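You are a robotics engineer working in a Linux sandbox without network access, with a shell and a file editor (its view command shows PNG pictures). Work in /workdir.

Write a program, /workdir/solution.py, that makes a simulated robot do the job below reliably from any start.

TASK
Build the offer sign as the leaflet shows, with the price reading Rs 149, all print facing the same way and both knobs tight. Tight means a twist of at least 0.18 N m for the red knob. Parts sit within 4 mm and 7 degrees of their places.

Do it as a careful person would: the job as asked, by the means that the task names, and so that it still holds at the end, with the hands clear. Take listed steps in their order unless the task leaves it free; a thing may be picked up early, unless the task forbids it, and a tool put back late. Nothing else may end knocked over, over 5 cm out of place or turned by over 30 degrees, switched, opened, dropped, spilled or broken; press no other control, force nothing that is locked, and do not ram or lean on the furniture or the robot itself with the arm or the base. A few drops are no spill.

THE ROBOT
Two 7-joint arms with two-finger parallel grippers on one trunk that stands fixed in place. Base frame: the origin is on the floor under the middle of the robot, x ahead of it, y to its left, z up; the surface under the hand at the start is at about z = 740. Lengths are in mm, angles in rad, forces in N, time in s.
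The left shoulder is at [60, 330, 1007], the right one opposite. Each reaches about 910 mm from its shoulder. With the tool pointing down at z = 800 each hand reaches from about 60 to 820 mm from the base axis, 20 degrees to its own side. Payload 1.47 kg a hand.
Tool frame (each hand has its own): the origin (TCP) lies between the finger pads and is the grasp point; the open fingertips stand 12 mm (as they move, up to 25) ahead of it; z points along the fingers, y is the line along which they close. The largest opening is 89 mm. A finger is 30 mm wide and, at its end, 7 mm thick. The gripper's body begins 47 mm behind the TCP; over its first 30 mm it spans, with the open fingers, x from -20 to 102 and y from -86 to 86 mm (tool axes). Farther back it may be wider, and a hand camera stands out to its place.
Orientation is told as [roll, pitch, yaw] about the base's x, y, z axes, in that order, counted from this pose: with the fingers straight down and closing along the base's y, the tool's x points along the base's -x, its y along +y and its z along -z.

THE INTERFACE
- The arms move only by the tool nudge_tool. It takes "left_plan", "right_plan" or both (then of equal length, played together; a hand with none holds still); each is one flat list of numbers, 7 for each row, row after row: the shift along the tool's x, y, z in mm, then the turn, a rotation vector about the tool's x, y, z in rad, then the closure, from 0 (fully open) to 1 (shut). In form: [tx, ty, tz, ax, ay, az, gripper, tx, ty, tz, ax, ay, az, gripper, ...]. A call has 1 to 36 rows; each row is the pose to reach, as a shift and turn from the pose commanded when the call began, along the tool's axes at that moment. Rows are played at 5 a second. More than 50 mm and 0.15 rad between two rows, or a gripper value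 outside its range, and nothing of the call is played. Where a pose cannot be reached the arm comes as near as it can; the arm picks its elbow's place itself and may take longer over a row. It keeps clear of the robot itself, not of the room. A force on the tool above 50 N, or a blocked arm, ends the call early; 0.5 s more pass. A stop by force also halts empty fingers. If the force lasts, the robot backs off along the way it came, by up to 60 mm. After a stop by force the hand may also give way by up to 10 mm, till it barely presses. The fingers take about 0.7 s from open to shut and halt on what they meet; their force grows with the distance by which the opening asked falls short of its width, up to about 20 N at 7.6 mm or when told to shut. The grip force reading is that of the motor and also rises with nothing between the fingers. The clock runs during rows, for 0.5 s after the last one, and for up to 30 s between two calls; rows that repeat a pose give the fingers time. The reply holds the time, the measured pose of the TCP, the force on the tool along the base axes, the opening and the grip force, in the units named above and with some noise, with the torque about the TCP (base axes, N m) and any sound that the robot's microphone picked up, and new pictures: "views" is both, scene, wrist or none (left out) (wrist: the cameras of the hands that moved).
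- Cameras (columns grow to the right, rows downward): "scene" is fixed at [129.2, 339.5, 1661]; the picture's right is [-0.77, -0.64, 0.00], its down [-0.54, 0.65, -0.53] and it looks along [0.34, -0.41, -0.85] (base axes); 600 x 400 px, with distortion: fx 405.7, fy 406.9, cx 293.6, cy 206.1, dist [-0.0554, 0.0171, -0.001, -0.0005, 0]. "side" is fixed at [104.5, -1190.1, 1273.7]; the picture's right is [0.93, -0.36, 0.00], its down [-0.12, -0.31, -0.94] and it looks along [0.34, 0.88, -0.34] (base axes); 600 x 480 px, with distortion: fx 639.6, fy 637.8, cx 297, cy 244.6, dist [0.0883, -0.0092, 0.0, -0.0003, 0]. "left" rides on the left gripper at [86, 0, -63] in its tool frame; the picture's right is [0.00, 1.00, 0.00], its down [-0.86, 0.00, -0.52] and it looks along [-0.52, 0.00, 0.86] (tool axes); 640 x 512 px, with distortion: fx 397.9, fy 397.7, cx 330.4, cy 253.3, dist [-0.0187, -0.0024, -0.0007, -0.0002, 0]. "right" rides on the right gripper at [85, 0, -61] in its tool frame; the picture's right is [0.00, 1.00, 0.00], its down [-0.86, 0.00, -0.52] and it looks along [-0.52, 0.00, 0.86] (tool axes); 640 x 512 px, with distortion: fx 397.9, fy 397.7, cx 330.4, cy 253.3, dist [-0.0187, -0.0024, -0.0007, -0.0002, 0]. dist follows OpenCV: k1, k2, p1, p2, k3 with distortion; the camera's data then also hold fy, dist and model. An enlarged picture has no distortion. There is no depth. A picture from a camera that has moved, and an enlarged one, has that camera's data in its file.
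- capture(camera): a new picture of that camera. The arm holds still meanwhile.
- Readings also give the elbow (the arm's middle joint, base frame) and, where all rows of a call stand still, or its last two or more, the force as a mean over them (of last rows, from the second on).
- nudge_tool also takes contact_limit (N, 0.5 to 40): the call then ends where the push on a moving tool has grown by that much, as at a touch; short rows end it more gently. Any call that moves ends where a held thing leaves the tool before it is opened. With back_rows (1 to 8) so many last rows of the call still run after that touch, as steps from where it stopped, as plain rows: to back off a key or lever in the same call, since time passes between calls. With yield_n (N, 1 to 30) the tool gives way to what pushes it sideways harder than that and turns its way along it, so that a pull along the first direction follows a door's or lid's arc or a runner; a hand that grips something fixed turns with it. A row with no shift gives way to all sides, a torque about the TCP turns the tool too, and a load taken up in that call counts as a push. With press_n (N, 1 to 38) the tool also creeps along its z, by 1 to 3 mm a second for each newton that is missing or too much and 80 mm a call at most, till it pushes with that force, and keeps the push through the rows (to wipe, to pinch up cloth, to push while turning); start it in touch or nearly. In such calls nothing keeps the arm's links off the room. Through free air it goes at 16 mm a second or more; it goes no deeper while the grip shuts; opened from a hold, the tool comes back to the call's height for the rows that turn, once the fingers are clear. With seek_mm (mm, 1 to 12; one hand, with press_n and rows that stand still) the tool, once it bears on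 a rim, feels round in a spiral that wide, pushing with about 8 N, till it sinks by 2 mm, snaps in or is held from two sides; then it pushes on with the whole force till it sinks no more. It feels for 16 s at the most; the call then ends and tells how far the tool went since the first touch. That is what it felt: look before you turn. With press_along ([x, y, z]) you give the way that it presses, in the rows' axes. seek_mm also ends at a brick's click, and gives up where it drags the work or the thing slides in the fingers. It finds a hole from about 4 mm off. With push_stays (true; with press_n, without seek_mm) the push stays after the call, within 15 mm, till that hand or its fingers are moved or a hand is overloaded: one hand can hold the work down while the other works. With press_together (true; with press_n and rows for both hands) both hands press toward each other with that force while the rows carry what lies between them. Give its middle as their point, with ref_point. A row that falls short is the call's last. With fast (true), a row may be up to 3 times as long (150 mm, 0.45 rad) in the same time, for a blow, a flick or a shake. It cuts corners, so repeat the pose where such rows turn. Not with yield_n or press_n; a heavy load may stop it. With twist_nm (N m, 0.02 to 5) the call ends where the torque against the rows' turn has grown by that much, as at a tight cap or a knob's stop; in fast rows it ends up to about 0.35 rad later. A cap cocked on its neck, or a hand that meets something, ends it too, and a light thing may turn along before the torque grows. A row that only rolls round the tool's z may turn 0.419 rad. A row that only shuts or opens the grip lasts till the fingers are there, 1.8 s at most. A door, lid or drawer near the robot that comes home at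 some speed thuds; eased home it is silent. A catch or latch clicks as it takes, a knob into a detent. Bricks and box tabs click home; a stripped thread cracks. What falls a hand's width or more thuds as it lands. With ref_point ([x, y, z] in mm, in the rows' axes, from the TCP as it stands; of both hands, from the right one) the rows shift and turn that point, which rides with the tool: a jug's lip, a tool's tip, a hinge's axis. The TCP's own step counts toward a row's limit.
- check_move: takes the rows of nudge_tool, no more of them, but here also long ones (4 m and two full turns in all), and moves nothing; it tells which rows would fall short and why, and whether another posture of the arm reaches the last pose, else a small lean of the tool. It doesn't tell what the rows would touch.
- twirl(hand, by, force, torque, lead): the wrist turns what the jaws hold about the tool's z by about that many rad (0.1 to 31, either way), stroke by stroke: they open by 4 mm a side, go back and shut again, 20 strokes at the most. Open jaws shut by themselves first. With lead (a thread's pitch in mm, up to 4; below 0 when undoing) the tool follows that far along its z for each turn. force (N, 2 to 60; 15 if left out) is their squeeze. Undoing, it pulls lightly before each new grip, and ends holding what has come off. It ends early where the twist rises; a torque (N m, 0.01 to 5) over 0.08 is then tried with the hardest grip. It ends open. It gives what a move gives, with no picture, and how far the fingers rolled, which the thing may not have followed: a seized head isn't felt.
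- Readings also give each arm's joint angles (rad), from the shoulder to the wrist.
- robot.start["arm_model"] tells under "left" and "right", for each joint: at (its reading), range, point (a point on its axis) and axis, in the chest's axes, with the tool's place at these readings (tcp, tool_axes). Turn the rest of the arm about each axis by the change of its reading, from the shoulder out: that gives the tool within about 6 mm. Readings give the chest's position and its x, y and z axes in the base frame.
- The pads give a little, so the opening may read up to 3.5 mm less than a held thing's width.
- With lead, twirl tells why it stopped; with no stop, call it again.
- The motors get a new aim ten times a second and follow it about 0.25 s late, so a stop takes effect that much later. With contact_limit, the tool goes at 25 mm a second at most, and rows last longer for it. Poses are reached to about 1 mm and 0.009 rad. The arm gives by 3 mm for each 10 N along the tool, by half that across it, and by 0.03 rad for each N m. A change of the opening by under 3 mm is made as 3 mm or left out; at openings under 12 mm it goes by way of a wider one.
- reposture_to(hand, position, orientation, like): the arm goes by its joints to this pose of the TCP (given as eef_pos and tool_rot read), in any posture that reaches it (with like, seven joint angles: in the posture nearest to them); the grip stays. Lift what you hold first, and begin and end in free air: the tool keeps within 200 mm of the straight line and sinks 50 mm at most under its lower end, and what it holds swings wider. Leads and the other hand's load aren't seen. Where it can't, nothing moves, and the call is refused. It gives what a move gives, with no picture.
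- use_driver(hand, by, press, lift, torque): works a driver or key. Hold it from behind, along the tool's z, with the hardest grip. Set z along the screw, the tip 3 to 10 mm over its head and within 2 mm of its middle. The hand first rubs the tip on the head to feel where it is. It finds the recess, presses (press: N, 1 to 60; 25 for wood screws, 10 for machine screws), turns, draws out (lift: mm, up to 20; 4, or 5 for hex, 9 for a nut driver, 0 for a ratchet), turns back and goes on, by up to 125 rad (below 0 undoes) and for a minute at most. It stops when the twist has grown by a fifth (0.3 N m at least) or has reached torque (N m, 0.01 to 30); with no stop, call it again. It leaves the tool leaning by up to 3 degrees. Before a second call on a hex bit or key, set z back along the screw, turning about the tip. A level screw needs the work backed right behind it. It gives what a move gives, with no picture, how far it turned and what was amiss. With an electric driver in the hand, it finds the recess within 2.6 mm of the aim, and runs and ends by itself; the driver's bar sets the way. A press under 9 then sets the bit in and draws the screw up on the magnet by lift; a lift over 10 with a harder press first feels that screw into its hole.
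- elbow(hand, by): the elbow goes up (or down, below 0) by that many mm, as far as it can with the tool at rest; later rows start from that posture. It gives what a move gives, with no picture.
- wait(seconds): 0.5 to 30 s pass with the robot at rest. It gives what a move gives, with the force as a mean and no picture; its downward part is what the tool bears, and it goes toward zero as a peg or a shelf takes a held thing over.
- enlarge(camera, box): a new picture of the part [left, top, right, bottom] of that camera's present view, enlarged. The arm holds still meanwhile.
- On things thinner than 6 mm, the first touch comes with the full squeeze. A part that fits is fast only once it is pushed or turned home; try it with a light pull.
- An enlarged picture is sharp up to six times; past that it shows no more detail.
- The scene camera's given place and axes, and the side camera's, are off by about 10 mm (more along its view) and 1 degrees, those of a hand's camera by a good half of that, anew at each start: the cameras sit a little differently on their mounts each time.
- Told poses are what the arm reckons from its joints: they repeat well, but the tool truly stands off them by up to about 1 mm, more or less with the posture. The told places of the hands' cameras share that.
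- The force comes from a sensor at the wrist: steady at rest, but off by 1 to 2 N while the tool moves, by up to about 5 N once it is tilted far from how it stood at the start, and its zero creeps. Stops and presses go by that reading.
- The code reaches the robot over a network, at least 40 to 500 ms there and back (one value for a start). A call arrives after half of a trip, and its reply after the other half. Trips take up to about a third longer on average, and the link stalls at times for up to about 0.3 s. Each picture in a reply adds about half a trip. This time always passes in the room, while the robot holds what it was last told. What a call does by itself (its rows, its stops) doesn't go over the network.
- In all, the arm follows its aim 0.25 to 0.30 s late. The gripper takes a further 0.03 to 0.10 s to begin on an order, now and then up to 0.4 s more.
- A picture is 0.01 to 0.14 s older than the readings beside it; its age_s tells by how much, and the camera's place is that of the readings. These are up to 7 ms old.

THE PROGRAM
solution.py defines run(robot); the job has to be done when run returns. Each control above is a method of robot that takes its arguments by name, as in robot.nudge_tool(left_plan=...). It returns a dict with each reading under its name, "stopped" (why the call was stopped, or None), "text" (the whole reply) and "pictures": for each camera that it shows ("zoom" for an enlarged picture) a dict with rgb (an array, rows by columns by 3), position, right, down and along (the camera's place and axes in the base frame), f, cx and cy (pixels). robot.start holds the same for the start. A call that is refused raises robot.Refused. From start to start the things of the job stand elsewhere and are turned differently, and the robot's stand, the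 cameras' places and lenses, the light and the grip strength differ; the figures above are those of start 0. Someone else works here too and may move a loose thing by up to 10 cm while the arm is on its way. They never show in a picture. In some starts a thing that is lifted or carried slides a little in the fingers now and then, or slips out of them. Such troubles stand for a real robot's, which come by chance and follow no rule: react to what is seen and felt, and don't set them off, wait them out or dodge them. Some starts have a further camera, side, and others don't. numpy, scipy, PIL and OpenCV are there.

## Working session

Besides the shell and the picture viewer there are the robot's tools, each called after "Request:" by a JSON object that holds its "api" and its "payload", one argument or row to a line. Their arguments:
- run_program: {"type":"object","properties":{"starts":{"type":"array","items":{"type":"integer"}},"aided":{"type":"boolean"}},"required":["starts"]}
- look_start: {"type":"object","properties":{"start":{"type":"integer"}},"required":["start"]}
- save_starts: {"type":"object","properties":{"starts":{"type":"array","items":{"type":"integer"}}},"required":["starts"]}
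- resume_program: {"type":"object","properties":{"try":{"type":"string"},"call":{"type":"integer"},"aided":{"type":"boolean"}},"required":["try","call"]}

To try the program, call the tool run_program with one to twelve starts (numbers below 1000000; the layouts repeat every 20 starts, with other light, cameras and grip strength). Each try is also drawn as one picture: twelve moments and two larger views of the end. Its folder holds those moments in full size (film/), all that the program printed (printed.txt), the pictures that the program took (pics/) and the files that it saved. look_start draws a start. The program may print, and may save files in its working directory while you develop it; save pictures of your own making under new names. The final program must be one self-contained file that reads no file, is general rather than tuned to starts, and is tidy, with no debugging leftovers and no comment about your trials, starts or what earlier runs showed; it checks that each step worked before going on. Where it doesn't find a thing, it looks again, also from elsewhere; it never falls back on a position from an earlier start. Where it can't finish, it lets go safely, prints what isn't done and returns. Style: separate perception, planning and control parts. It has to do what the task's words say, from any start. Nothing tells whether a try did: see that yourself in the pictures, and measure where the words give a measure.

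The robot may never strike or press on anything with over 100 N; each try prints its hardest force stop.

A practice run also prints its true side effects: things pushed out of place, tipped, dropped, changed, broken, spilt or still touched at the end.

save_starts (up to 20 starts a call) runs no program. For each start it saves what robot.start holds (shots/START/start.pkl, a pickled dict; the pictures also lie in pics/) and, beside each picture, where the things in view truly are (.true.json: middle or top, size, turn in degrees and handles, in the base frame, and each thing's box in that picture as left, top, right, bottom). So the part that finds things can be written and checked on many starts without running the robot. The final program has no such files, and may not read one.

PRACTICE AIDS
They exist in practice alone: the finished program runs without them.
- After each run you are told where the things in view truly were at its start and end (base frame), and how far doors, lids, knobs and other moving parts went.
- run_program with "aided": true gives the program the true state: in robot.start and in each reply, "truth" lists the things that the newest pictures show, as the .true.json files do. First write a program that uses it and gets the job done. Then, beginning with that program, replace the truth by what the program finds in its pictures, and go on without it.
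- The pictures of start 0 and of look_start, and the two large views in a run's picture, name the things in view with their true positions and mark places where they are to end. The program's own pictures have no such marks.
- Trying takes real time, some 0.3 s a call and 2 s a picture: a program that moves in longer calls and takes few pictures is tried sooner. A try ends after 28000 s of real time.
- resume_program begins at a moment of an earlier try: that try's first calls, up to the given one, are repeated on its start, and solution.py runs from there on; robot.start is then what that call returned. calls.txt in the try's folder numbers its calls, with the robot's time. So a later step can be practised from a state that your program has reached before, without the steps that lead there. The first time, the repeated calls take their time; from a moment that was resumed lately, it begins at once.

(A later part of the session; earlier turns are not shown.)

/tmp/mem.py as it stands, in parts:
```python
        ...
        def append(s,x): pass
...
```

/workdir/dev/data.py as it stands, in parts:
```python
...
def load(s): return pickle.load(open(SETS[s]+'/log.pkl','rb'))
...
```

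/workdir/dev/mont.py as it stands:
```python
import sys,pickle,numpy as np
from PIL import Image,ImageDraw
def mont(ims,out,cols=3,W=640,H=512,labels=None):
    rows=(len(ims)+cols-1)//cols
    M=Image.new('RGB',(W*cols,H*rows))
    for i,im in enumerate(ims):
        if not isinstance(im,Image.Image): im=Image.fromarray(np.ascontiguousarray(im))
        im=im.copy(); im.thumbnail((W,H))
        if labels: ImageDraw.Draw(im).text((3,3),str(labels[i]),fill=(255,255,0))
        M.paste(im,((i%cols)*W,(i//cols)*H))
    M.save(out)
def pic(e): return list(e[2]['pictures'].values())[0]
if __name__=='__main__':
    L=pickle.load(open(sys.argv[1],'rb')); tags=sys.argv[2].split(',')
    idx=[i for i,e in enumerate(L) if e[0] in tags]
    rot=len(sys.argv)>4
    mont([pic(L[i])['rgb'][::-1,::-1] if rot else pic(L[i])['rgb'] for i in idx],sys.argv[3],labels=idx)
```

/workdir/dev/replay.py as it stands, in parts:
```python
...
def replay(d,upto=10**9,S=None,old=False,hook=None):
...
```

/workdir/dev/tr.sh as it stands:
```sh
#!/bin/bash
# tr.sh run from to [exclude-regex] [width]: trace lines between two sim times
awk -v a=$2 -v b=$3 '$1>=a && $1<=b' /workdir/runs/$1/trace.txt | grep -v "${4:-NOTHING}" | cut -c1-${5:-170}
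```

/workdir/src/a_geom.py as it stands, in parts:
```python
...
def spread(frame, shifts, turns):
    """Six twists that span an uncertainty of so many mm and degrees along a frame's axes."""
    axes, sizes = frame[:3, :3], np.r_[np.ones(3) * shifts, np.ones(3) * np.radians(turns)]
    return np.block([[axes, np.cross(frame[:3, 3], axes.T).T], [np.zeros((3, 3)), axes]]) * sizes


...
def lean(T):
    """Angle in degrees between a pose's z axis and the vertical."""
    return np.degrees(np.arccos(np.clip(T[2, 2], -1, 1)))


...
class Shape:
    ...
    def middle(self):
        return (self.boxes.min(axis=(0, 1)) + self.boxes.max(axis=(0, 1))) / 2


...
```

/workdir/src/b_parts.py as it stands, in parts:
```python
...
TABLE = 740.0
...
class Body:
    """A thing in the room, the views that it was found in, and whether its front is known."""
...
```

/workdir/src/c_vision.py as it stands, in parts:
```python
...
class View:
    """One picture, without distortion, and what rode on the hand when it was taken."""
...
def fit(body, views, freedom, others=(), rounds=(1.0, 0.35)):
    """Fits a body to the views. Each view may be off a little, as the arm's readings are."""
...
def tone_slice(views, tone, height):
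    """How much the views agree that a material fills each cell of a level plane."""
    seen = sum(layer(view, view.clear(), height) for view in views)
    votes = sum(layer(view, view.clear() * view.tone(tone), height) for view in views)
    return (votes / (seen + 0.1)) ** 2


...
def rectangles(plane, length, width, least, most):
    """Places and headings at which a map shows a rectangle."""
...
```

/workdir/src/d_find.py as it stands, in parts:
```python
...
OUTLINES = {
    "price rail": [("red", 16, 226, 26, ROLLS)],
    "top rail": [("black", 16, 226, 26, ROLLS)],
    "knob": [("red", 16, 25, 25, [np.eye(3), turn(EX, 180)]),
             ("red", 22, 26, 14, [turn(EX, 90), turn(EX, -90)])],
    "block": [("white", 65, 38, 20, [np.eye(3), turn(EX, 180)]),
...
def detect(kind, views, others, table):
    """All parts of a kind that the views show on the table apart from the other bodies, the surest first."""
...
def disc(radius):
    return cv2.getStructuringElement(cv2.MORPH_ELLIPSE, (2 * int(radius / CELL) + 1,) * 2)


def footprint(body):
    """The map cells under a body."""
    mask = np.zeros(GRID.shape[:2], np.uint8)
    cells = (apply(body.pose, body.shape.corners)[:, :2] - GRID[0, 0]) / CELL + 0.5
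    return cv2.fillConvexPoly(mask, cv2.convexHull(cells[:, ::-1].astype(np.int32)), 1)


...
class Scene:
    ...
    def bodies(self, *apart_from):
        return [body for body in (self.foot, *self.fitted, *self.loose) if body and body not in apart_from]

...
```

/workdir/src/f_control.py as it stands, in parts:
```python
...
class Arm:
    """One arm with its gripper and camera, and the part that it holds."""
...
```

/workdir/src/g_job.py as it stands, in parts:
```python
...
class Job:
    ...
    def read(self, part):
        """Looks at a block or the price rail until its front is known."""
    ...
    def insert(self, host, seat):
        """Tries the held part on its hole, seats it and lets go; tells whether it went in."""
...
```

```bash
cd /workdir; cat src/c_vision.py
```

```text
from b_parts import *

# =============================================================================
# Perception: pictures
# =============================================================================


def ramp(values, low, high):
    return np.clip((values - low) / (high - low), 0, 1)


class Camera:
    """A hand's camera: its told place on the tool, how far it sits off that, and how it shows the table's colour."""

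    def __init__(self, picture, tool):
        axes = Rotation.from_matrix(np.c_[picture["right"], picture["down"], picture["along"]])
        self.mount = inverse(tool) @ pose(picture["position"], axes.as_matrix())
        self.error = np.eye(4)
        self.table_colour = None


class View:
    """One picture, without distortion, and what rode on the hand when it was taken."""

    def __init__(self, picture, camera, tool, opening, load=None):
        self.camera, self.tool, self.load = camera, tool, load
        self.screens = [(None, tool, finger_boxes(opening))] + ([(load, load.pose, load.shape.boxes)] if load else [])
        self.focal, self.centre = picture["f"], np.array([picture["cx"], picture["cy"]])
        rgb = np.ascontiguousarray(picture["rgb"])
        if "dist" in picture:
            lens = np.array([[self.focal, 0, picture["cx"]], [0, picture["fy"], picture["cy"]], [0, 0, 1]])
            ideal = lens.copy()
            ideal[1, 1] = self.focal
            rgb = cv2.undistort(rgb, lens, np.array(picture["dist"], float), None, ideal)
        self.image = cv2.GaussianBlur(rgb.astype(np.float32), (0, 0), 0.8)
        self.told = tool @ camera.mount
        self.tones = {}

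    @property
    def pose(self):
        return self.told @ self.camera.error

    def project(self, points):
        """Pixels of base-frame points, and whether each lies in the picture."""
        local = apply(inverse(self.pose), points)
        pixels = self.centre + self.focal * local[..., :2] / np.maximum(local[..., 2:], 1)
        inside = (pixels > 4) & (pixels < np.array(self.image.shape[1::-1]) - 5)
        return pixels, inside.all(axis=-1) & (local[..., 2] > 30)

    def hides(self, points, others, target):
        """Which base-frame points lie behind the fingers, what they hold, or other bodies."""
        eye, result = self.pose[:3, 3], np.zeros(len(points), bool)
        for body, T, boxes in self.screens + [(body, body.pose, body.shape.boxes) for body in others]:
            if body is not target:
                back = inverse(T)
                result |= hidden(apply(back, points), apply(back, eye), boxes, -0.8)
        return result

    def clear(self):
        """The part of the picture that the fingers and their load leave free."""
        if "clear" not in self.tones:
            mask = np.ones(self.image.shape[:2], np.uint8)
            for _, T, boxes in self.screens:
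                for corners in box_corners(boxes + [[-2], [2]]):
                    pixels = np.clip(self.project(apply(T, corners))[0], -3e3, 3e3)
                    cv2.fillConvexPoly(mask, cv2.convexHull(pixels.astype(np.int32)), 0)
            self.tones["clear"] = mask
        return np.float32(self.tones["clear"])

    def tone(self, name):
        """How much each pixel looks like a material, from 0 to 1."""
        if name not in self.tones:
            self.tones[name] = np.uint8(255 * tone_map(self.image, self.camera.table_colour, name) + 0.5)
        return self.tones[name] / np.float32(255)

    def tones_at(self, name, points, others, target):
        """How much each of some base-frame points looks like a material, leaving out the hidden ones."""
        pixels, inside = self.project(points)
        return sample(self.tone(name), pixels[None])[0][inside & ~self.hides(points, others, target)]


def sample(image, pixels):
    pixels = pixels.astype(np.float32)
    return cv2.remap(image, pixels[..., 0], pixels[..., 1], cv2.INTER_LINEAR, borderMode=cv2.BORDER_REPLICATE)


def chroma(colours):
    """Greenness, warmth and brightness, all as logarithms."""
    red, green, blue = np.moveaxis(np.log(colours + 12), -1, 0)
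    return green - (red + blue) / 2, red - blue, (red + green + blue) / 3


def table_colour(views):
    """The commonest colour among the greenish greys of some pictures."""
    colours = np.concatenate([view.image[::6, ::6][view.clear()[::6, ::6] > 0] for view in views])
    green, warm, bright = chroma(colours)
    plain = (np.abs(warm + 0.1) < 0.4) & (bright > np.log(55))
    return np.median(colours[plain & (green > np.percentile(green[plain], 50))], axis=0)


def tone_map(image, table, name):
    green, warm, bright = (value - reference for value, reference in zip(chroma(image), chroma(table)))
    if name == "yellow":
        return ramp(green, 0.05, 0.12) * ramp(warm, 0.15, 0.35) * ramp(3 * green - warm, -0.3, -0.15)
    if name == "red":
        return ramp(-green, 0.2, 0.32) * ramp(warm, 0.35, 0.55)
    if name == "wood":
        return ramp(warm, 0.28, 0.4) * ramp(-np.abs(green + 0.04), -0.16, -0.1)
    green = green - 0.04 * ramp(image.mean(axis=2), 205, 235)
    if name == "table":
        return ramp(-np.abs(green), -0.07, -0.03) * ramp(-np.abs(warm), -0.32, -0.2) * ramp(bright, -1.1, -0.9)
    grey = ramp(-green, 0.03, 0.065) * ramp(green, -0.25, -0.17) * ramp(-warm, -0.42, -0.3)
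    if name == "dark":
        return grey * ramp(-bright, -0.3, -0.1)
    if name == "black":
        return ramp(-bright, 0.3, 0.55) * ramp(-warm, -0.32, -0.2) * np.maximum(grey, ramp(-bright, 0.8, 1.0))
    return grey * ramp(bright, -0.5, -0.1)


# =============================================================================
# Perception: fitting a part's edges to pictures
# =============================================================================


def visible_edges(shape, eye, stride=1):
    """Edge points that an eye in the part's frame sees, their directions, their outward sides,
    and which of them lie on the outline."""
    edges = shape.edges[::stride]
    points, along, first, second, radius = edges[:, :3], edges[:, 3:6], edges[:, 6:9], edges[:, 9:12], edges[:, 12:13]
    rays = unit(points - eye)
    facing = [(normal * rays).sum(axis=1) < -0.02 for normal in (first, second)]
    rim = facing[0] ^ facing[1]
    outward = unit(np.cross(along, rays))
    outward *= np.where((outward * (first + second)).sum(axis=1) < 0, -1, 1)[:, None]
    lift = np.where(rim[:, None], outward, unit(first + second))
    points = points + np.abs(radius) * lift
    seen = np.where(radius[:, 0] < 0, rim, facing[0] | facing[1])
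    seen &= ~hidden(points + (0.3 + 0.5 * np.maximum(radius, 0)) * lift - 0.3 * rays, eye, shape.boxes, 0.1)
    rim &= ~hidden(eye + 3 * (points + 0.65 * outward - eye), eye, shape.boxes, 0)
    return points[seen], along[seen], outward[seen], rim[seen]


class Edges:
    """A body's edges as one view should show them, and what the picture holds across each."""

    def __init__(self, view, body, T, others, spacing):
        camera = view.pose
        self.view, self.shape = view, body.shape
        self.scale = view.focal / np.linalg.norm(body.middle - camera[:3, 3])
        stride = int(np.ceil(spacing / self.scale))
        points, along, outward, rim = visible_edges(body.shape, apply(inverse(T), camera[:3, 3]), stride)
        points = apply(T, points)
        pixels, keep = view.project(points)
        keep &= ~view.hides(points, others, body)
        self.pixels, self.rim, points = pixels[keep], rim[keep], points[keep]
        local = apply(inverse(camera), points)
        along, outward = (v[keep] @ T[:3, :3].T @ camera[:3, :3] for v in (along, outward))
        along, outward = (v[:, :2] * local[:, 2:] - local[:, :2] * v[:, 2:] for v in (along, outward))
        self.normals = unit(along[:, ::-1] * (1, -1))
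        self.normals *= np.where((self.normals * outward).sum(axis=1) < 0, -1, 1)[:, None]
        pull = np.c_[self.normals, -(self.normals * local[:, :2]).sum(axis=1) / local[:, 2]]
        pull = (view.focal / local[:, 2:] * pull) @ camera[:3, :3].T
        self.slopes = np.c_[pull, np.cross(points, pull)]

    def __len__(self):
        return len(self.pixels)

    def across(self, image, reach):
        lines = self.pixels[:, None] + np.arange(-reach, reach + 1)[:, None] * self.normals[:, None]
        along = 1.5 * self.normals[:, None, ::-1] * (1, -1)
        return sum(sample(image, lines + k * along) for k in (-1, 0, 1)) / 3

    def steps(self, reach):
        """The picture's slope across each edge, and the strength of its peaks from 0 to 1."""
        colours = self.across(self.view.image, reach + 1)
        slope = np.linalg.norm(colours[:, 2:] - colours[:, :-2], axis=2)
        contrast = slope / (colours[:, 1:-1].mean(axis=2) + 30)
        peaks = np.zeros(slope.shape, bool)
        peaks[:, 1:-1] = (slope[:, 1:-1] >= slope[:, 2:]) & (slope[:, 1:-1] > slope[:, :-2])
        return slope, peaks * contrast ** 2 / (contrast ** 2 + 0.1 ** 2)

    def nearest(self, reach):
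        """The offset in pixels and the strength of the picture's edge next to each point."""
        slope, strength = self.steps(reach + 1)
        offsets, rows = np.arange(-reach - 1, reach + 2), np.arange(len(self))
        best = np.clip((strength * np.exp(-2 * (offsets / reach) ** 2)).argmax(axis=1), 1, 2 * reach + 1)
        before, at, after = (slope[rows, best + k] for k in (-1, 0, 1))
        fraction = np.clip(0.5 * (before - after) / np.minimum(before - 2 * at + after, -1e-6), -0.5, 0.5)
        return offsets[best] + fraction, strength[rows, best]

    def merits(self, reach):
        """A function of blur: how well each point would sit at each offset, by edges and by colour."""
        strength = self.steps(reach)[1] * np.where(self.rim, 1.0, 0.5)[:, None]
        if self.shape.tone:
            drop = -np.gradient(self.across(self.view.tone(self.shape.tone), reach), axis=1)
            strength = 0.6 * strength + 1.5 * self.rim[:, None] * drop

        def blurred(blur):
            table = gaussian_filter1d(strength, blur, axis=1, mode="constant") * 2.5 * blur
            return np.clip(table, -0.5, 1.2 if self.shape.tone else 0.8)
        return blurred


def search(body, views, freedom, others, start, size, random):
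    """The best pose within about `size` times the freedom, by narrowing random trials."""
    T = twisted(body.pose, freedom @ start)
    sets = [edges for edges in (Edges(view, body, T, others, 6) for view in views) if len(edges) > 3]
    if not sets:
        return start
    slopes = [edges.slopes @ freedom for edges in sets]
    reaches = [int(np.clip(2.5 * size * np.linalg.norm(slope, axis=1).max(), 4, 80)) for slope in slopes]
    merits = [edges.merits(reach) for edges, reach in zip(sets, reaches)]
    trials = size * random.standard_normal((1500, 6))
    for fineness in (7, 12, 20, 32):
        trials[0] = 0
        total = -0.004 * sum(map(len, sets)) * ((start + trials) ** 2).sum(axis=1)
        for slope, reach, merit in zip(slopes, reaches, merits):
            columns = np.clip(slope @ trials.T + reach + 0.5, 0, 2 * reach).astype(np.intp)
            total += np.take_along_axis(merit(max(0.9, reach / fineness)), columns, axis=1).sum(axis=0)
        best = trials[np.argsort(-total)[:30]]
        scatter = (best - best.mean(axis=0)) / np.sqrt(len(best))
        noise = 0.6 * random.standard_normal((900, 30)) @ scatter + 0.03 * size * random.standard_normal((900, 6))
        trials = np.vstack([best[:1], best, best[np.arange(900) % 30 // 2] + noise])
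    return start + best[:3].mean(axis=0)


def faces(view, T):
    """Whether a view looks at the front of a part with this pose."""
    return unit(view.pose[:3, 3] - T[:3, 3]) @ T[:3, 1] < -0.2


def colour_match(body, T, views, others):
    """How well the views show a body's own colour where it would be, from 0 to 1. The hand shades what it holds."""
    tone, points = body.shape.marks or (body.shape.tone, body.shape.core)
    points, values = apply(T, points), []
    for view in views:
        if view.load is not body and (body.kind != "poster" or faces(view, T)):
            values.extend(view.tones_at(tone, points, others, body))
    return ramp(np.mean([0.65, *values]), 0.2, 0.65)


@dataclass
class Fit:
    """A pose; for each view the share and the count of its edge points; and how well the views fix it."""
    pose: np.ndarray
    shares: list
    counts: list
    colour: float
    information: np.ndarray

    @property
    def support(self):
        return self.colour * np.dot(self.shares, self.counts) / (sum(self.counts) + 10)

    @property
    def evidence(self):
        """Edge points borne out, less those that are missing."""
        return np.dot(self.colour * np.array(self.shares) - 0.45, self.counts)


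def fit(body, views, freedom, others=(), rounds=(1.0, 0.35)):
    """Fits a body to the views. Each view may be off a little, as the arm's readings are."""
    random, state = np.random.default_rng(0), np.zeros(6)
    for size in rounds:
        state = search(body, views, freedom, others, state, size, random)
    play = spread(pose(body.middle), 0.4, 0.1)
    offsets = np.zeros((len(views), 6))
    for width in (2.0, 1.4, 1.0, 0.8):
        T = twisted(body.pose, freedom @ state)
        normal, right, terms, shares, counts = np.eye(6), -state, [], [], []
        for view, offset in zip(views, offsets):
            edges = Edges(view, body, twisted(T, play @ offset), others, 3)
            tolerance = width * max(1.0, 0.25 * edges.scale)
            misses, strength = edges.nearest(int(2 * tolerance + 1)) if len(edges) else np.zeros((2, 0))
            weights = 0.3 * strength / (1 + (misses / tolerance) ** 2) ** 2 / tolerance ** 2
            shared, own = edges.slopes @ freedom, edges.slopes @ play
            misses_before = misses + own @ offset
            solver = np.linalg.solve(np.eye(6) + own.T * weights @ own, own.T * weights)
            weighed = shared.T * weights - (shared.T * weights @ own) @ solver
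            normal, right = normal + weighed @ shared, right + weighed @ misses_before
            terms.append((solver, misses_before, shared))
            worth = np.where(edges.rim, 1.0, 0.4)
            hits = ramp(strength, 0.15, 0.5) * ramp(-np.abs(misses) / tolerance, -2.0, -1.0)
            shares.append(hits @ worth / max(worth.sum(), 1))
            counts.append(worth.sum())
        step = np.linalg.solve(normal, right)
        offsets = [solver @ (misses - shared @ step) for solver, misses, shared in terms]
        state = state + step
    back = np.linalg.inv(freedom)
    T = twisted(body.pose, freedom @ state)
    return Fit(T, shares, counts, colour_match(body, T, views, others), back.T @ (normal - np.eye(6)) @ back)


def follow(body, views, others, frame, shifts, turns, wider=4):
    """Fits a body where it is thought to be, or further off if the pictures clearly say so."""
    near = fit(body, views, spread(frame, shifts, turns), others, (0.6,))
    shifts, turns = (np.where(np.greater_equal(sizes, 1), wider, 1) * sizes for sizes in (shifts, turns))
    far = fit(body, views, spread(frame, shifts, turns), others)
    return far if far.evidence > near.evidence + 0.03 * sum(near.counts) + 2 else near


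def follow_held(part, view, others, pads):
    """Updates a held part's pose from the hand's view; the z axis of the pads' frame is the way in which it can slide.

    It counts as unmoved unless a short slide, a long one or any move at all explains clearly more of the picture.
    """
    before, room = part.pose, part.top - pads[2, 3] + 12
    sway = 0.8 + 0.15 * abs((part.middle - pads[:3, 3]) @ pads[:3, 0])
    best = fit(part, [view], spread(pads, 0.3, (0.4, 0.25, 0.4)), others, ())
    if best.counts[0] < 40:
        return
    for slide, shifts, pitch, margin in ((3, (0.6, 0.4, 3), sway, 0.9), (room / 2, (2, 0.4, room / 4), 3, 1.3),
                                         (0, (5, 0.4, 5), 10, 1.3)):
        part.pose = shifted(before, slide * pads[:3, 2])
        moved = fit(part, [view], spread(pads, shifts, (0.6, pitch, 0.6)), others)
        if moved.shares[0] > best.shares[0] + margin / np.sqrt(moved.counts[0] + 1):
            best = moved
    part.pose = best.pose if best.support > 0.35 else before


# =============================================================================
# Perception: maps of the table
# =============================================================================

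CELL = 2.5
MAP_X, MAP_Y = np.arange(200, 1040, CELL), np.arange(-680, 680, CELL)
GRID = np.stack(np.meshgrid(MAP_X, MAP_Y, indexing="ij"), axis=-1)


def layer(view, image, height):
    """A picture drawn onto a level plane."""
    corner = np.array([[0, CELL, MAP_X[0]], [CELL, 0, MAP_Y[0]], [0, 0, height], [0, 0, 1]])
    lens = np.array([[view.focal, 0, view.centre[0]], [0, view.focal, view.centre[1]], [0, 0, 1]])
    mapping = lens @ inverse(view.pose)[:3] @ corner
    drawn = cv2.warpPerspective(image, mapping, GRID.shape[1::-1], flags=cv2.INTER_LINEAR | cv2.WARP_INVERSE_MAP)
    ahead = (GRID - view.pose[:2, 3]) @ view.pose[:2, 2] + (height - view.pose[2, 3]) * view.pose[2, 2] > 0
    return drawn * (ahead if drawn.ndim == 2 else ahead[..., None])


def tone_slice(views, tone, height):
    """How much the views agree that a material fills each cell of a level plane."""
    seen = sum(layer(view, view.clear(), height) for view in views)
    votes = sum(layer(view, view.clear() * view.tone(tone), height) for view in views)
    return (votes / (seen + 0.1)) ** 2


def rectangle_kernel(length, width, yaw, border):
    """Weights that average over a turned rectangle, less its surroundings."""
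    reach = int((np.hypot(length, width) / 2 + border) / CELL) + 1
    x, y = np.mgrid[-reach:reach + 1, -reach:reach + 1] * CELL
    c, s = np.cos(np.radians(yaw)), np.sin(np.radians(yaw))
    outside = np.maximum(np.abs(c * x + s * y) - length / 2, np.abs(c * y - s * x) - width / 2)
    inner, outer = ramp(-outside, -1, 1), ramp(outside, 1, 3) * ramp(-outside, -border - 1, -border + 1)
    return (inner / inner.sum() - outer / outer.sum()).astype(np.float32)


def peaks(scores, least, apart, most):
    """The cells of a map's highest peaks."""
    scores, found = scores.copy(), []
    while len(found) < most and scores.max() > least:
        cell = np.unravel_index(scores.argmax(), scores.shape)
        found.append(cell)
        cv2.circle(scores, (int(cell[1]), int(cell[0])), int(apart / CELL), -1, -1)
    return found


def rectangles(plane, length, width, least, most):
    """Places and headings at which a map shows a rectangle."""
    rows, columns = np.nonzero(plane > least)
    if not len(rows):
        return []
    crop = np.s_[max(rows.min() - 8, 0):rows.max() + 9, max(columns.min() - 8, 0):columns.max() + 9]
    yaws = np.arange(0, 180, 5 if length > 100 else 15 if length > width else 180)
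    scores = np.array([cv2.filter2D(plane[crop], -1, rectangle_kernel(length, width, yaw, 10),
                                    borderType=cv2.BORDER_CONSTANT) for yaw in yaws])
    cells = peaks(scores.max(axis=0), least, 0.45 * length + 6, most)
    return [(GRID[crop][cell], yaws[scores[:, cell[0], cell[1]].argmax()]) for cell in cells]


def map_values(plane, points):
    cells = (np.asarray(points)[..., :2] - (MAP_X[0], MAP_Y[0])) / CELL + 0.5
    cells = np.clip(cells, 0, np.array(plane.shape) - 1).astype(int)
    return plane[cells[..., 0], cells[..., 1]]
```

```bash
cd /workdir; cat dev/pics.py; cat dev/showfit.py | head -40; python dev/pics.py 042_start135 274,277,309,313 2 640 2>&1 | tail -2; ls shots | tr '\n' ' '; cat shots/15/pics/*scene*.true.json 2>/dev/null | python -c "
import json,sys
d=json.load(sys.stdin)
for t in (d if isinstance(d,list) else d.get('things',d)): print(str(t)[:220])" | head -30
```

```text
"""pics.py run call,call,... [cols] [W]: montage of the recorded pictures taken at these call numbers (1-based as in the trace)"""
import sys,pickle,cv2; sys.path.insert(0,'/workdir/dev')
from mont import mont
start,log=pickle.load(open('/workdir/runs/%s/rec.pkl'%sys.argv[1],'rb'))
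calls=[int(a) for a in sys.argv[2].split(',')]; ims=[]
for c in calls:
    while not log[c-1][2]['pictures']: c-=1
    ims.append(cv2.imdecode(list(log[c-1][2]['pictures'].values())[0]['rgb'],1))
W=int(sys.argv[4]) if len(sys.argv)>4 else 640
mont(ims,'/tmp/m.png',int(sys.argv[3]) if len(sys.argv)>3 else 2,W,W*4//5,labels=calls)
"""showfit.py run upto idx...: overlays of follow() fits from a replay; idx are call numbers (kind filter optional)"""
import sys; sys.path.insert(0,'/workdir/dev')
from replay import *
from mont import mont
def draw(S,view,bodies,others=(),gamma=0.8):
    im=(255*(view.image/255.)**gamma).astype(np.uint8)
    for b in bodies:
        e=S.Edges(view,b,b.pose,others,2)
        for p,r in zip(e.pixels,e.rim): im[int(round(p[1])),int(round(p[0]))]=(0,255,255) if r else (255,0,255)
    return im
def show(S,calls,out='/tmp/m.png',cols=2,kind=None,allviews=False):
    ims=[];lab=[]
    for c,prior,r,views,body,others in S._FITS:
        if c in calls and (kind is None or prior.kind==kind):
            for v in (views if allviews else views[-1:]):
                keep=body.pose; body.pose=r.pose
                ims.append(draw(S,v,[body],others)); body.pose=keep; lab.append('%d %s s%.2f c%.2f'%(c,prior.kind,r.support,r.colour))
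    mont(ims,out,cols,labels=lab)
if __name__=='__main__':
    calls=[int(a) for a in sys.argv[2].split(',')]
    S=replay(sys.argv[1],max(calls),old=True); show(S,calls,kind=sys.argv[3] if len(sys.argv)>3 else None,allviews=len(sys.argv)>4)
0 1 10 11 12 13 14 15 16 17 18 19 2 3 4 5 6 7 8 9 {'name': 'sign foot', 'centre': [589.0, 67.0, 757.0], 'size': [250.0, 100.0, 34.0], 'yaw': 3.0, 'tilt': 0, 'foot_top_z': [740.0, 774.0], 'box': [275, 200, 368, 252]}
{'name': 'sign post', 'centre': [553.0, 300.0, 824.0], 'size': [21.0, 21.0, 156.0], 'yaw': -101.0, 'tilt': 0, 'foot_top_z': [746.0, 902.0], 'box': [300, 271, 311, 301]}
{'name': 'sign post', 'centre': [621.0, 287.0, 824.0], 'size': [21.0, 21.0, 156.0], 'yaw': -101.0, 'tilt': 0, 'foot_top_z': [746.0, 902.0], 'box': [275, 255, 287, 287]}
{'name': 'red price rail', 'centre': [648.0, 425.0, 763.0], 'size': [226.0, 26.0, 16.0], 'yaw': -11.0, 'tilt': 0, 'foot_top_z': [755.0, 771.0], 'box': [207, 298, 291, 363]}
{'name': 'rupee price block', 'centre': [593.0, -227.0, 781.0], 'size': [44.0, 20.0, 66.0], 'yaw': -99.0, 'tilt': 0, 'foot_top_z': [748.0, 814.0], 'box': [345, 138, 357, 159]}
{'name': 'one price block', 'centre': [680.0, -165.0, 781.0], 'size': [30.0, 20.0, 66.0], 'yaw': -99.0, 'tilt': 0, 'foot_top_z': [748.0, 814.0], 'box': [315, 145, 326, 164]}
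{'name': 'four price block', 'centre': [696.0, -314.0, 766.0], 'size': [38.0, 20.0, 66.0], 'yaw': -99.0, 'tilt': 60, 'foot_top_z': [741.0, 791.0], 'box': [319, 119, 338, 135]}
{'name': 'nine price block', 'centre': [606.0, -153.0, 781.0], 'size': [39.0, 20.0, 66.0], 'yaw': -99.0, 'tilt': 0, 'foot_top_z': [748.0, 814.0], 'box': [334, 152, 347, 174]}
{'name': 'black top rail', 'centre': [635.0, 356.0, 768.0], 'size': [226.0, 26.0, 26.0], 'yaw': -11.0, 'tilt': 0, 'foot_top_z': [755.0, 781.0], 'box': [226, 279, 307, 336]}
{'name': 'offer poster', 'centre': [741.0, -248.0, 781.0], 'size': [150.0, 1.0, 70.0], 'yaw': -99.0, 'tilt': 3, 'foot_top_z': [746.0, 816.0], 'box': [300, 114, 322, 151]}
{'name': 'red knob', 'centre': [544.0, -175.0, 754.0], 'size': [28.0, 27.0, 16.0], 'yaw': 81.0, 'tilt': 0, 'foot_top_z': [746.0, 762.0], 'box': [356, 165, 364, 174]}
{'name': 'red knob', 'centre': [531.0, -254.0, 754.0], 'size': [28.0, 27.0, 16.0], 'yaw': 81.0, 'tilt': 0, 'foot_top_z': [746.0, 762.0], 'box': [366, 151, 375, 159]}
{'name': 'seven price block', 'centre': [581.0, -298.0, 781.0], 'size': [37.0, 20.0, 66.0], 'yaw': -99.0, 'tilt': 0, 'foot_top_z': [748.0, 814.0], 'box': [356, 127, 366, 146]}
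{'name': 'five price block', 'centre': [668.0, -236.0, 781.0], 'size': [40.0, 20.0, 66.0], 'yaw': -99.0, 'tilt': 0, 'foot_top_z': [748.0, 814.0], 'box': [325, 131, 337, 152]}
{'name': 'price block tray', 'centre': [633.0, -230.0, 752.0], 'size': [220.0, 270.0, 24.0], 'yaw': -99.0, 'tilt': 0, 'foot_top_z': [740.0, 764.0], 'box': [288, 122, 388, 191]}
{'name': 'sign frame tray', 'centre': [635.0, 361.0, 754.0], 'size': [220.0, 270.0, 28.0], 'yaw': -101.0, 'tilt': 0, 'foot_top_z': [740.0, 768.0], 'box': [194, 251, 333, 381]}
```

View /tmp/m.png

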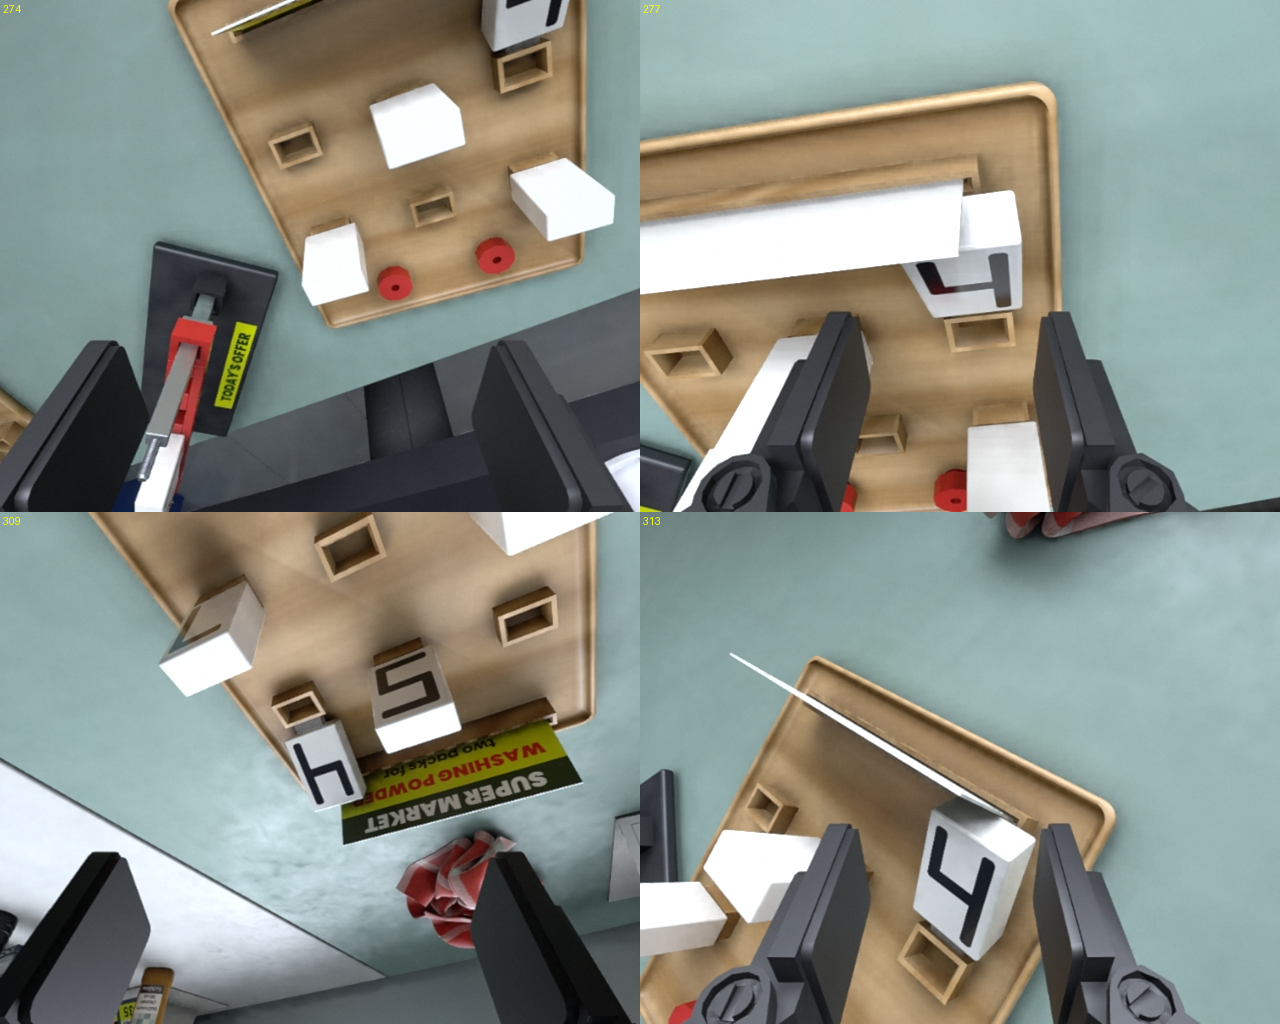

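```bash
cd /workdir; dev/tr.sh 042_start135 771 900 "wrench\|set_fingers\|study" 200 | head -30; cat > /tmp/r135.py <<'E'
import sys; sys.path.insert(0,'/workdir/dev')
from replay import *
import time
V=[]
def hook(S):
    old=S.Arm.look
    def look(self):
        v=old(self); V.append(v); return v
    S.Arm.look=look
S=replay('042_start135',430,old=True,hook=hook)
sc=S.job.scene
print(len(V))
others=[b for b in sc.bodies() if np.linalg.norm(b.middle-(696,-314,766))>30]
print([(b.kind,b.middle.round()) for b in others])
def show(ids):
    t=time.time()
    f=S.detect('block',[V[i-1] for i in ids],others,sc.table)
    print(ids,[(b.middle.round().tolist(),round(S.lean(b.pose)),round(b.support,2)) for b in f if np.linalg.norm(b.middle-(696,-314,766))<50],round(time.time()-t,1))
for ids in ([59,60],[58,59,60],[62,63],[62,63,64,65,66],[64,65,66],[68,69],[67,68,69],[66,67,68,69],[75,76,77],[72,73,74,75],[83,84,85],[78,79,80,81,82],[91,92,93]):
    if max(ids)<=len(V): show(ids)
E
OMP_NUM_THREADS=1 python /tmp/r135.py 2>&1 | tail -16
```

```text
  771 #412 p91    follow block s0.40 c1.00 [0.62 0.62 0.35 0.13] [ 98  74  74 110] d [ 0.4  6.3 -6.9] [-9.6  0.7 -3.9]
  771 #412 p91    follow block s0.11 c0.92 [0.13] [110] d [14.6 -3.  -0.1] [-0.   0.1 -2.5]
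  771 #412 p91    lose block@[694.0, -316.2, 771.4] y-82 l22
  771 #412 p91     search [694.01, -316.16, 771.41]
  786 #419 p93      = take_stock poster@[739.9, -248.0, 778.4] y-99 l7 s0.86 | 5@[667.7, -235.6, 781.0] y-97 l0 s0.73 | 7@[581.7, -297.8, 780.3] y-99 l0 s0.69 | knob@[530.7, -253.7, 753.3] y-5 l1 s0.8
  786 #419 p93    !! Setback the block has moved
  786 #419 p93 recover
  792 #422 p93 install 4 price rail [19.4,0,6]
  792 #422 p93  search [544.07, -248.18, 757.0]
  804 #429 p95   = take_stock poster@[739.9, -248.0, 778.4] y-99 l7 s0.86 | 5@[667.7, -235.6, 781.0] y-97 l0 s0.73 | 7@[581.7, -297.8, 780.3] y-99 l0 s0.69 | knob@[530.7, -253.7, 753.3] y-5 l1 s0.81 |
  804 #429 p95  read block@[695.6, -313.9, 767.2] y81 l59
  804 #429 p95  take_anyhow 4@[695.7, -313.9, 767.2] y-98 l59
  804 #429 p95   pick 4@[695.7, -313.9, 767.2] y-98 l59 G([0, -11, 39] a[0.0, 0.9, -0.5] w38)
  814 #433 p96    follow 4 s0.84 c1.00 [0.95 0.76 0.9 ] [ 68  74 101] d [ 0.1  1.1 -0. ] [-0.2  0.2 -0.5]
  827 #442 p97    follow 4 s0.93 held n184 d [-0.1  0.  -0. ] [ 0.  -0.3 -0. ]
  827 #442 p97  set_down [556.99, 16.9, 812.71]
  832 #445 p98   follow 4 s0.74 held n183 d [-0.   0.  -0.1] [-0.  -0.1 -0. ]
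  853 #457 p100   follow 4 s0.46 c1.00 [0.33 0.64] [91 91] d [ 2.   7.2 -5.1] [-12.1   4.    1. ]
  853 #457 p100   follow 4 s0.31 c1.00 [0.35] [94] d [-4.5 -6.1 -0. ] [ -0.    0.  -10.7]
  853 #457 p100   lose 4@[584.2, -401.5, 752.1] y-102 l72
  853 #457 p100    search [584.21, -401.47, 752.11]
  853 #457 p100     park right
  861 #459 p100      unwind
  878 #467 p102     = take_stock poster@[739.9, -248.0, 778.4] y-99 l7 s0.86 | 5@[667.7, -235.6, 781.0] y-97 l0 s0.73 | 7@[581.7, -297.8, 780.3] y-99 l0 s0.69 | knob@[530.7, -253.7, 753.3] y-5 l1 s0.8
  878 #467 p102 install 4 price rail [19.4,0,6]
  878 #467 p102  read block@[584.0, -400.2, 749.8] y82 l89
  878 #467 p102  take_anyhow 4@[584.0, -400.3, 749.8] y-97 l90
  878 #467 p102   pick 4@[584.0, -400.3, 749.8] y-97 l90 G([0, -17, 33] a[-0.0, 1.0, 0.0] w38)
  886 #470 p103    follow 4 s0.80 c1.00 [0.73 0.75 0.94] [ 75  75 126] d [0.1 0.2 0.1] [-0.1  0.2  0.6]
  899 #479 p104    follow 4 s0.90 held n166 d [ 0.1 -0.1  0.1] [-0.2 -0.  -0.1]
786s pick !! the block has moved
95
[('foot', array([544.,  32., 757.])), ('post', array([476., 105., 830.])), ('post', array([612., -41., 830.])), ('price rail', array([544.,  31., 815.])), ('Rs', array([503.,  75., 846.])), ('1', array([531.,  45., 846.])), ('poster', array([ 740., -248.,  778.])), ('5', array([ 668., -236.,  781.])), ('7', array([ 582., -298.,  780.])), ('knob', array([ 531., -254.,  753.])), ('knob', array([ 543., -175.,  755.])), ('top rail', array([634., 356., 767.])), ('9', array([ 606., -144.,  782.]))]
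[59, 60] [] 1.0
[58, 59, 60] [] 1.4
[62, 63] [([690.0, -318.0, 777.0], 22, np.float64(0.46))] 1.1
[62, 63, 64, 65, 66] [] 3.7
[64, 65, 66] [] 2.3
[68, 69] [] 1.4
[67, 68, 69] [] 1.4
[66, 67, 68, 69] [] 3.0
[75, 76, 77] [] 1.3
[72, 73, 74, 75] [] 2.3
[83, 84, 85] [] 1.4
[78, 79, 80, 81, 82] [] 3.4
[91, 92, 93] [] 1.6
```

```bash
cd /workdir; cat > /tmp/r135.py <<'E'
import sys; sys.path.insert(0,'/workdir/dev')
from replay import *
import time,pickle
V=[]
def hook(S):
    old=S.Arm.look
    def look(self):
        v=old(self); V.append(v); return v
    S.Arm.look=look
S=replay('042_start135',430,old=True,hook=hook)
sc=S.job.scene
def dump(b): return (b.kind,b.pose)
def dv(v): return dict(image=v.image.astype(np.float16),told=v.told,err=v.camera.error,tc=v.camera.table_colour,tool=v.tool,focal=v.focal,centre=v.centre,screens=[(None,T,bx) for _,T,bx in v.screens])
t=sc.table
pickle.dump(dict(views={i+1:dv(v) for i,v in enumerate(V) if i>=50 or i<14},bodies=[dump(b) for b in sc.bodies()],table=dict(open=t.open,raised=t.raised)),open('/tmp/s135.pkl','wb'))
E
OMP_NUM_THREADS=1 python /tmp/r135.py 2>&1 | tail -1
cat > /tmp/l135.py <<'E'
import sys; sys.path.insert(0,'/workdir/src'); sys.path.insert(0,'/workdir/dev')
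from g_job import *
import pickle,types,time
D=pickle.load(open('/tmp/s135.pkl','rb'))
def mv(d):
    v=View.__new__(View); v.image=d['image'].astype(np.float32); v.told=d['told']; v.camera=types.SimpleNamespace(error=d['err'],table_colour=d['tc']); v.tool=d['tool']; v.focal=d['focal']; v.centre=d['centre']; v.screens=d['screens']; v.load=None; v.tones={}; return v
V={i:mv(d) for i,d in D['views'].items()}
B=[Body(k,T) for k,T in D['bodies']]
table=types.SimpleNamespace(**D['table'])
others=[b for b in B if np.linalg.norm(b.middle-(696,-314,766))>30]
true=[b for b in B if b not in others][0]
E
cat > /tmp/t135.py <<'E'
exec(open('/tmp/l135.py').read())
from mont import mont
ims=[];lab=[]
for ids in ([59,60],[62,63],[67,68,69],[62,63,64,65,66]):
    views=[V[i] for i in ids]
    r=fit(true,views,spread(true.centred,1.5,1.5),others,(1.0,)); print(ids,'true support',round(r.support,2),np.round(r.shares,2),np.round(r.counts))
    for tone,height,length,width,att in OUTLINES['block']:
        plane=tone_slice(views,tone,TABLE+height)*table.open
        for other in others:
            if other.bottom < TABLE + height < other.top + 12 and other.kind != "foot":
                plane *= 1 - cv2.dilate(footprint(other), disc(3))
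        print('  ',height,[(p.round().tolist(),y) for p,y in rectangles(plane,length,width,0.12,10) if np.linalg.norm(p-(696,-314))<60])
        i,j=int((696-200)/2.5),int((-314+680)/2.5)
        ims.append(np.dstack([np.uint8(255*plane[i-40:i+40,j-40:j+40])]*3)); lab.append('%s %d'%(ids,height))
mont(ims,'/tmp/m.png',6,200,200,labels=lab)
E
OMP_NUM_THREADS=1 python /tmp/t135.py
```

```text
786s pick !! the block has moved
[59, 60] true support 0.85 [0.89 0.91] [87. 87.]
   65 []
   20 [([700.0, -315.0], np.int64(0)), ([668.0, -312.0], np.int64(0))]
   37 [([692.0, -308.0], np.int64(0))]
[62, 63] true support 0.83 [0.82 0.95] [74. 68.]
   65 [([698.0, -322.0], np.int64(90))]
   20 [([692.0, -312.0], np.int64(0))]
   37 [([690.0, -308.0], np.int64(0))]
[67, 68, 69] true support 0.88 [0.91 0.94 0.88] [123.  87.  87.]
   65 []
   20 [([698.0, -315.0], np.int64(0))]
   37 [([700.0, -318.0], np.int64(135))]
[62, 63, 64, 65, 66] true support 0.86 [0.81 0.96 0.96 0.86 0.82] [ 74.  68.  92. 117.  97.]
   65 []
   20 [([695.0, -315.0], np.int64(0))]
   37 [([690.0, -308.0], np.int64(0))]
```

```bash
cd /workdir; cat > /tmp/t135.py <<'E'
exec(open('/tmp/l135.py').read())
import d_find
old=d_find.rectangles
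for least in (0.25,0.12,0.07):
  d_find.rectangles=lambda plane,l,w,_,most: old(plane,l,w,least,most)
  print('least',least)
  for ids in ([59,60],[58,59,60],[62,63],[62,63,64,65,66],[68,69],[67,68,69],[76,77],[75,76,77],[84,85],[83,84,85],list(range(1,13))):
    t=time.time()
    f=d_find.detect('block',[V[i] for i in ids],others,table)
    print('  ',ids[:5],[(b.middle.round().astype(int).tolist(),round(lean(b.pose)),float(round(b.support,2))) for b in f],round(time.time()-t,1))
E
OMP_NUM_THREADS=1 python /tmp/t135.py
```

```text
least 0.25
   [59, 60] [] 1.1
   [58, 59, 60] [] 1.3
   [62, 63] [([693, -316, 773], 24, 0.45)] 0.9
   [62, 63, 64, 65, 66] [] 3.1
   [68, 69] [([703, -553, 770], 11, 0.3)] 1.2
   [67, 68, 69] [([703, -553, 770], 11, 0.3)] 1.5
   [76, 77] [] 1.2
   [75, 76, 77] [] 1.4
   [84, 85] [] 1.2
   [83, 84, 85] [] 1.4
   [1, 2, 3, 4, 5] [([680, -165, 781], 0, 0.73), ([593, -227, 781], 0, 0.62)] 3.7
least 0.12
   [59, 60] [] 1.1
   [58, 59, 60] [] 1.3
   [62, 63] [([693, -316, 773], 24, 0.45)] 1.3
   [62, 63, 64, 65, 66] [] 4.3
   [68, 69] [([703, -553, 770], 11, 0.3)] 2.2
   [67, 68, 69] [([703, -553, 770], 11, 0.3)] 2.3
   [76, 77] [] 2.2
   [75, 76, 77] [] 2.3
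   [84, 85] [] 2.1
   [83, 84, 85] [] 2.4
   [1, 2, 3, 4, 5] [([680, -165, 781], 0, 0.73), ([593, -227, 781], 0, 0.62)] 5.4
least 0.07
   [59, 60] [] 1.9
   [58, 59, 60] [] 2.0
   [62, 63] [([693, -316, 773], 24, 0.45)] 1.2
   [62, 63, 64, 65, 66] [] 4.3
   [68, 69] [([703, -553, 770], 11, 0.3)] 2.2
   [67, 68, 69] [([703, -553, 770], 11, 0.3)] 2.3
   [76, 77] [] 2.1
   [75, 76, 77] [] 2.3
   [84, 85] [] 2.0
   [83, 84, 85] [] 2.2
   [1, 2, 3, 4, 5] [([680, -165, 781], 0, 0.73), ([593, -227, 781], 0, 0.62)] 5.3
```

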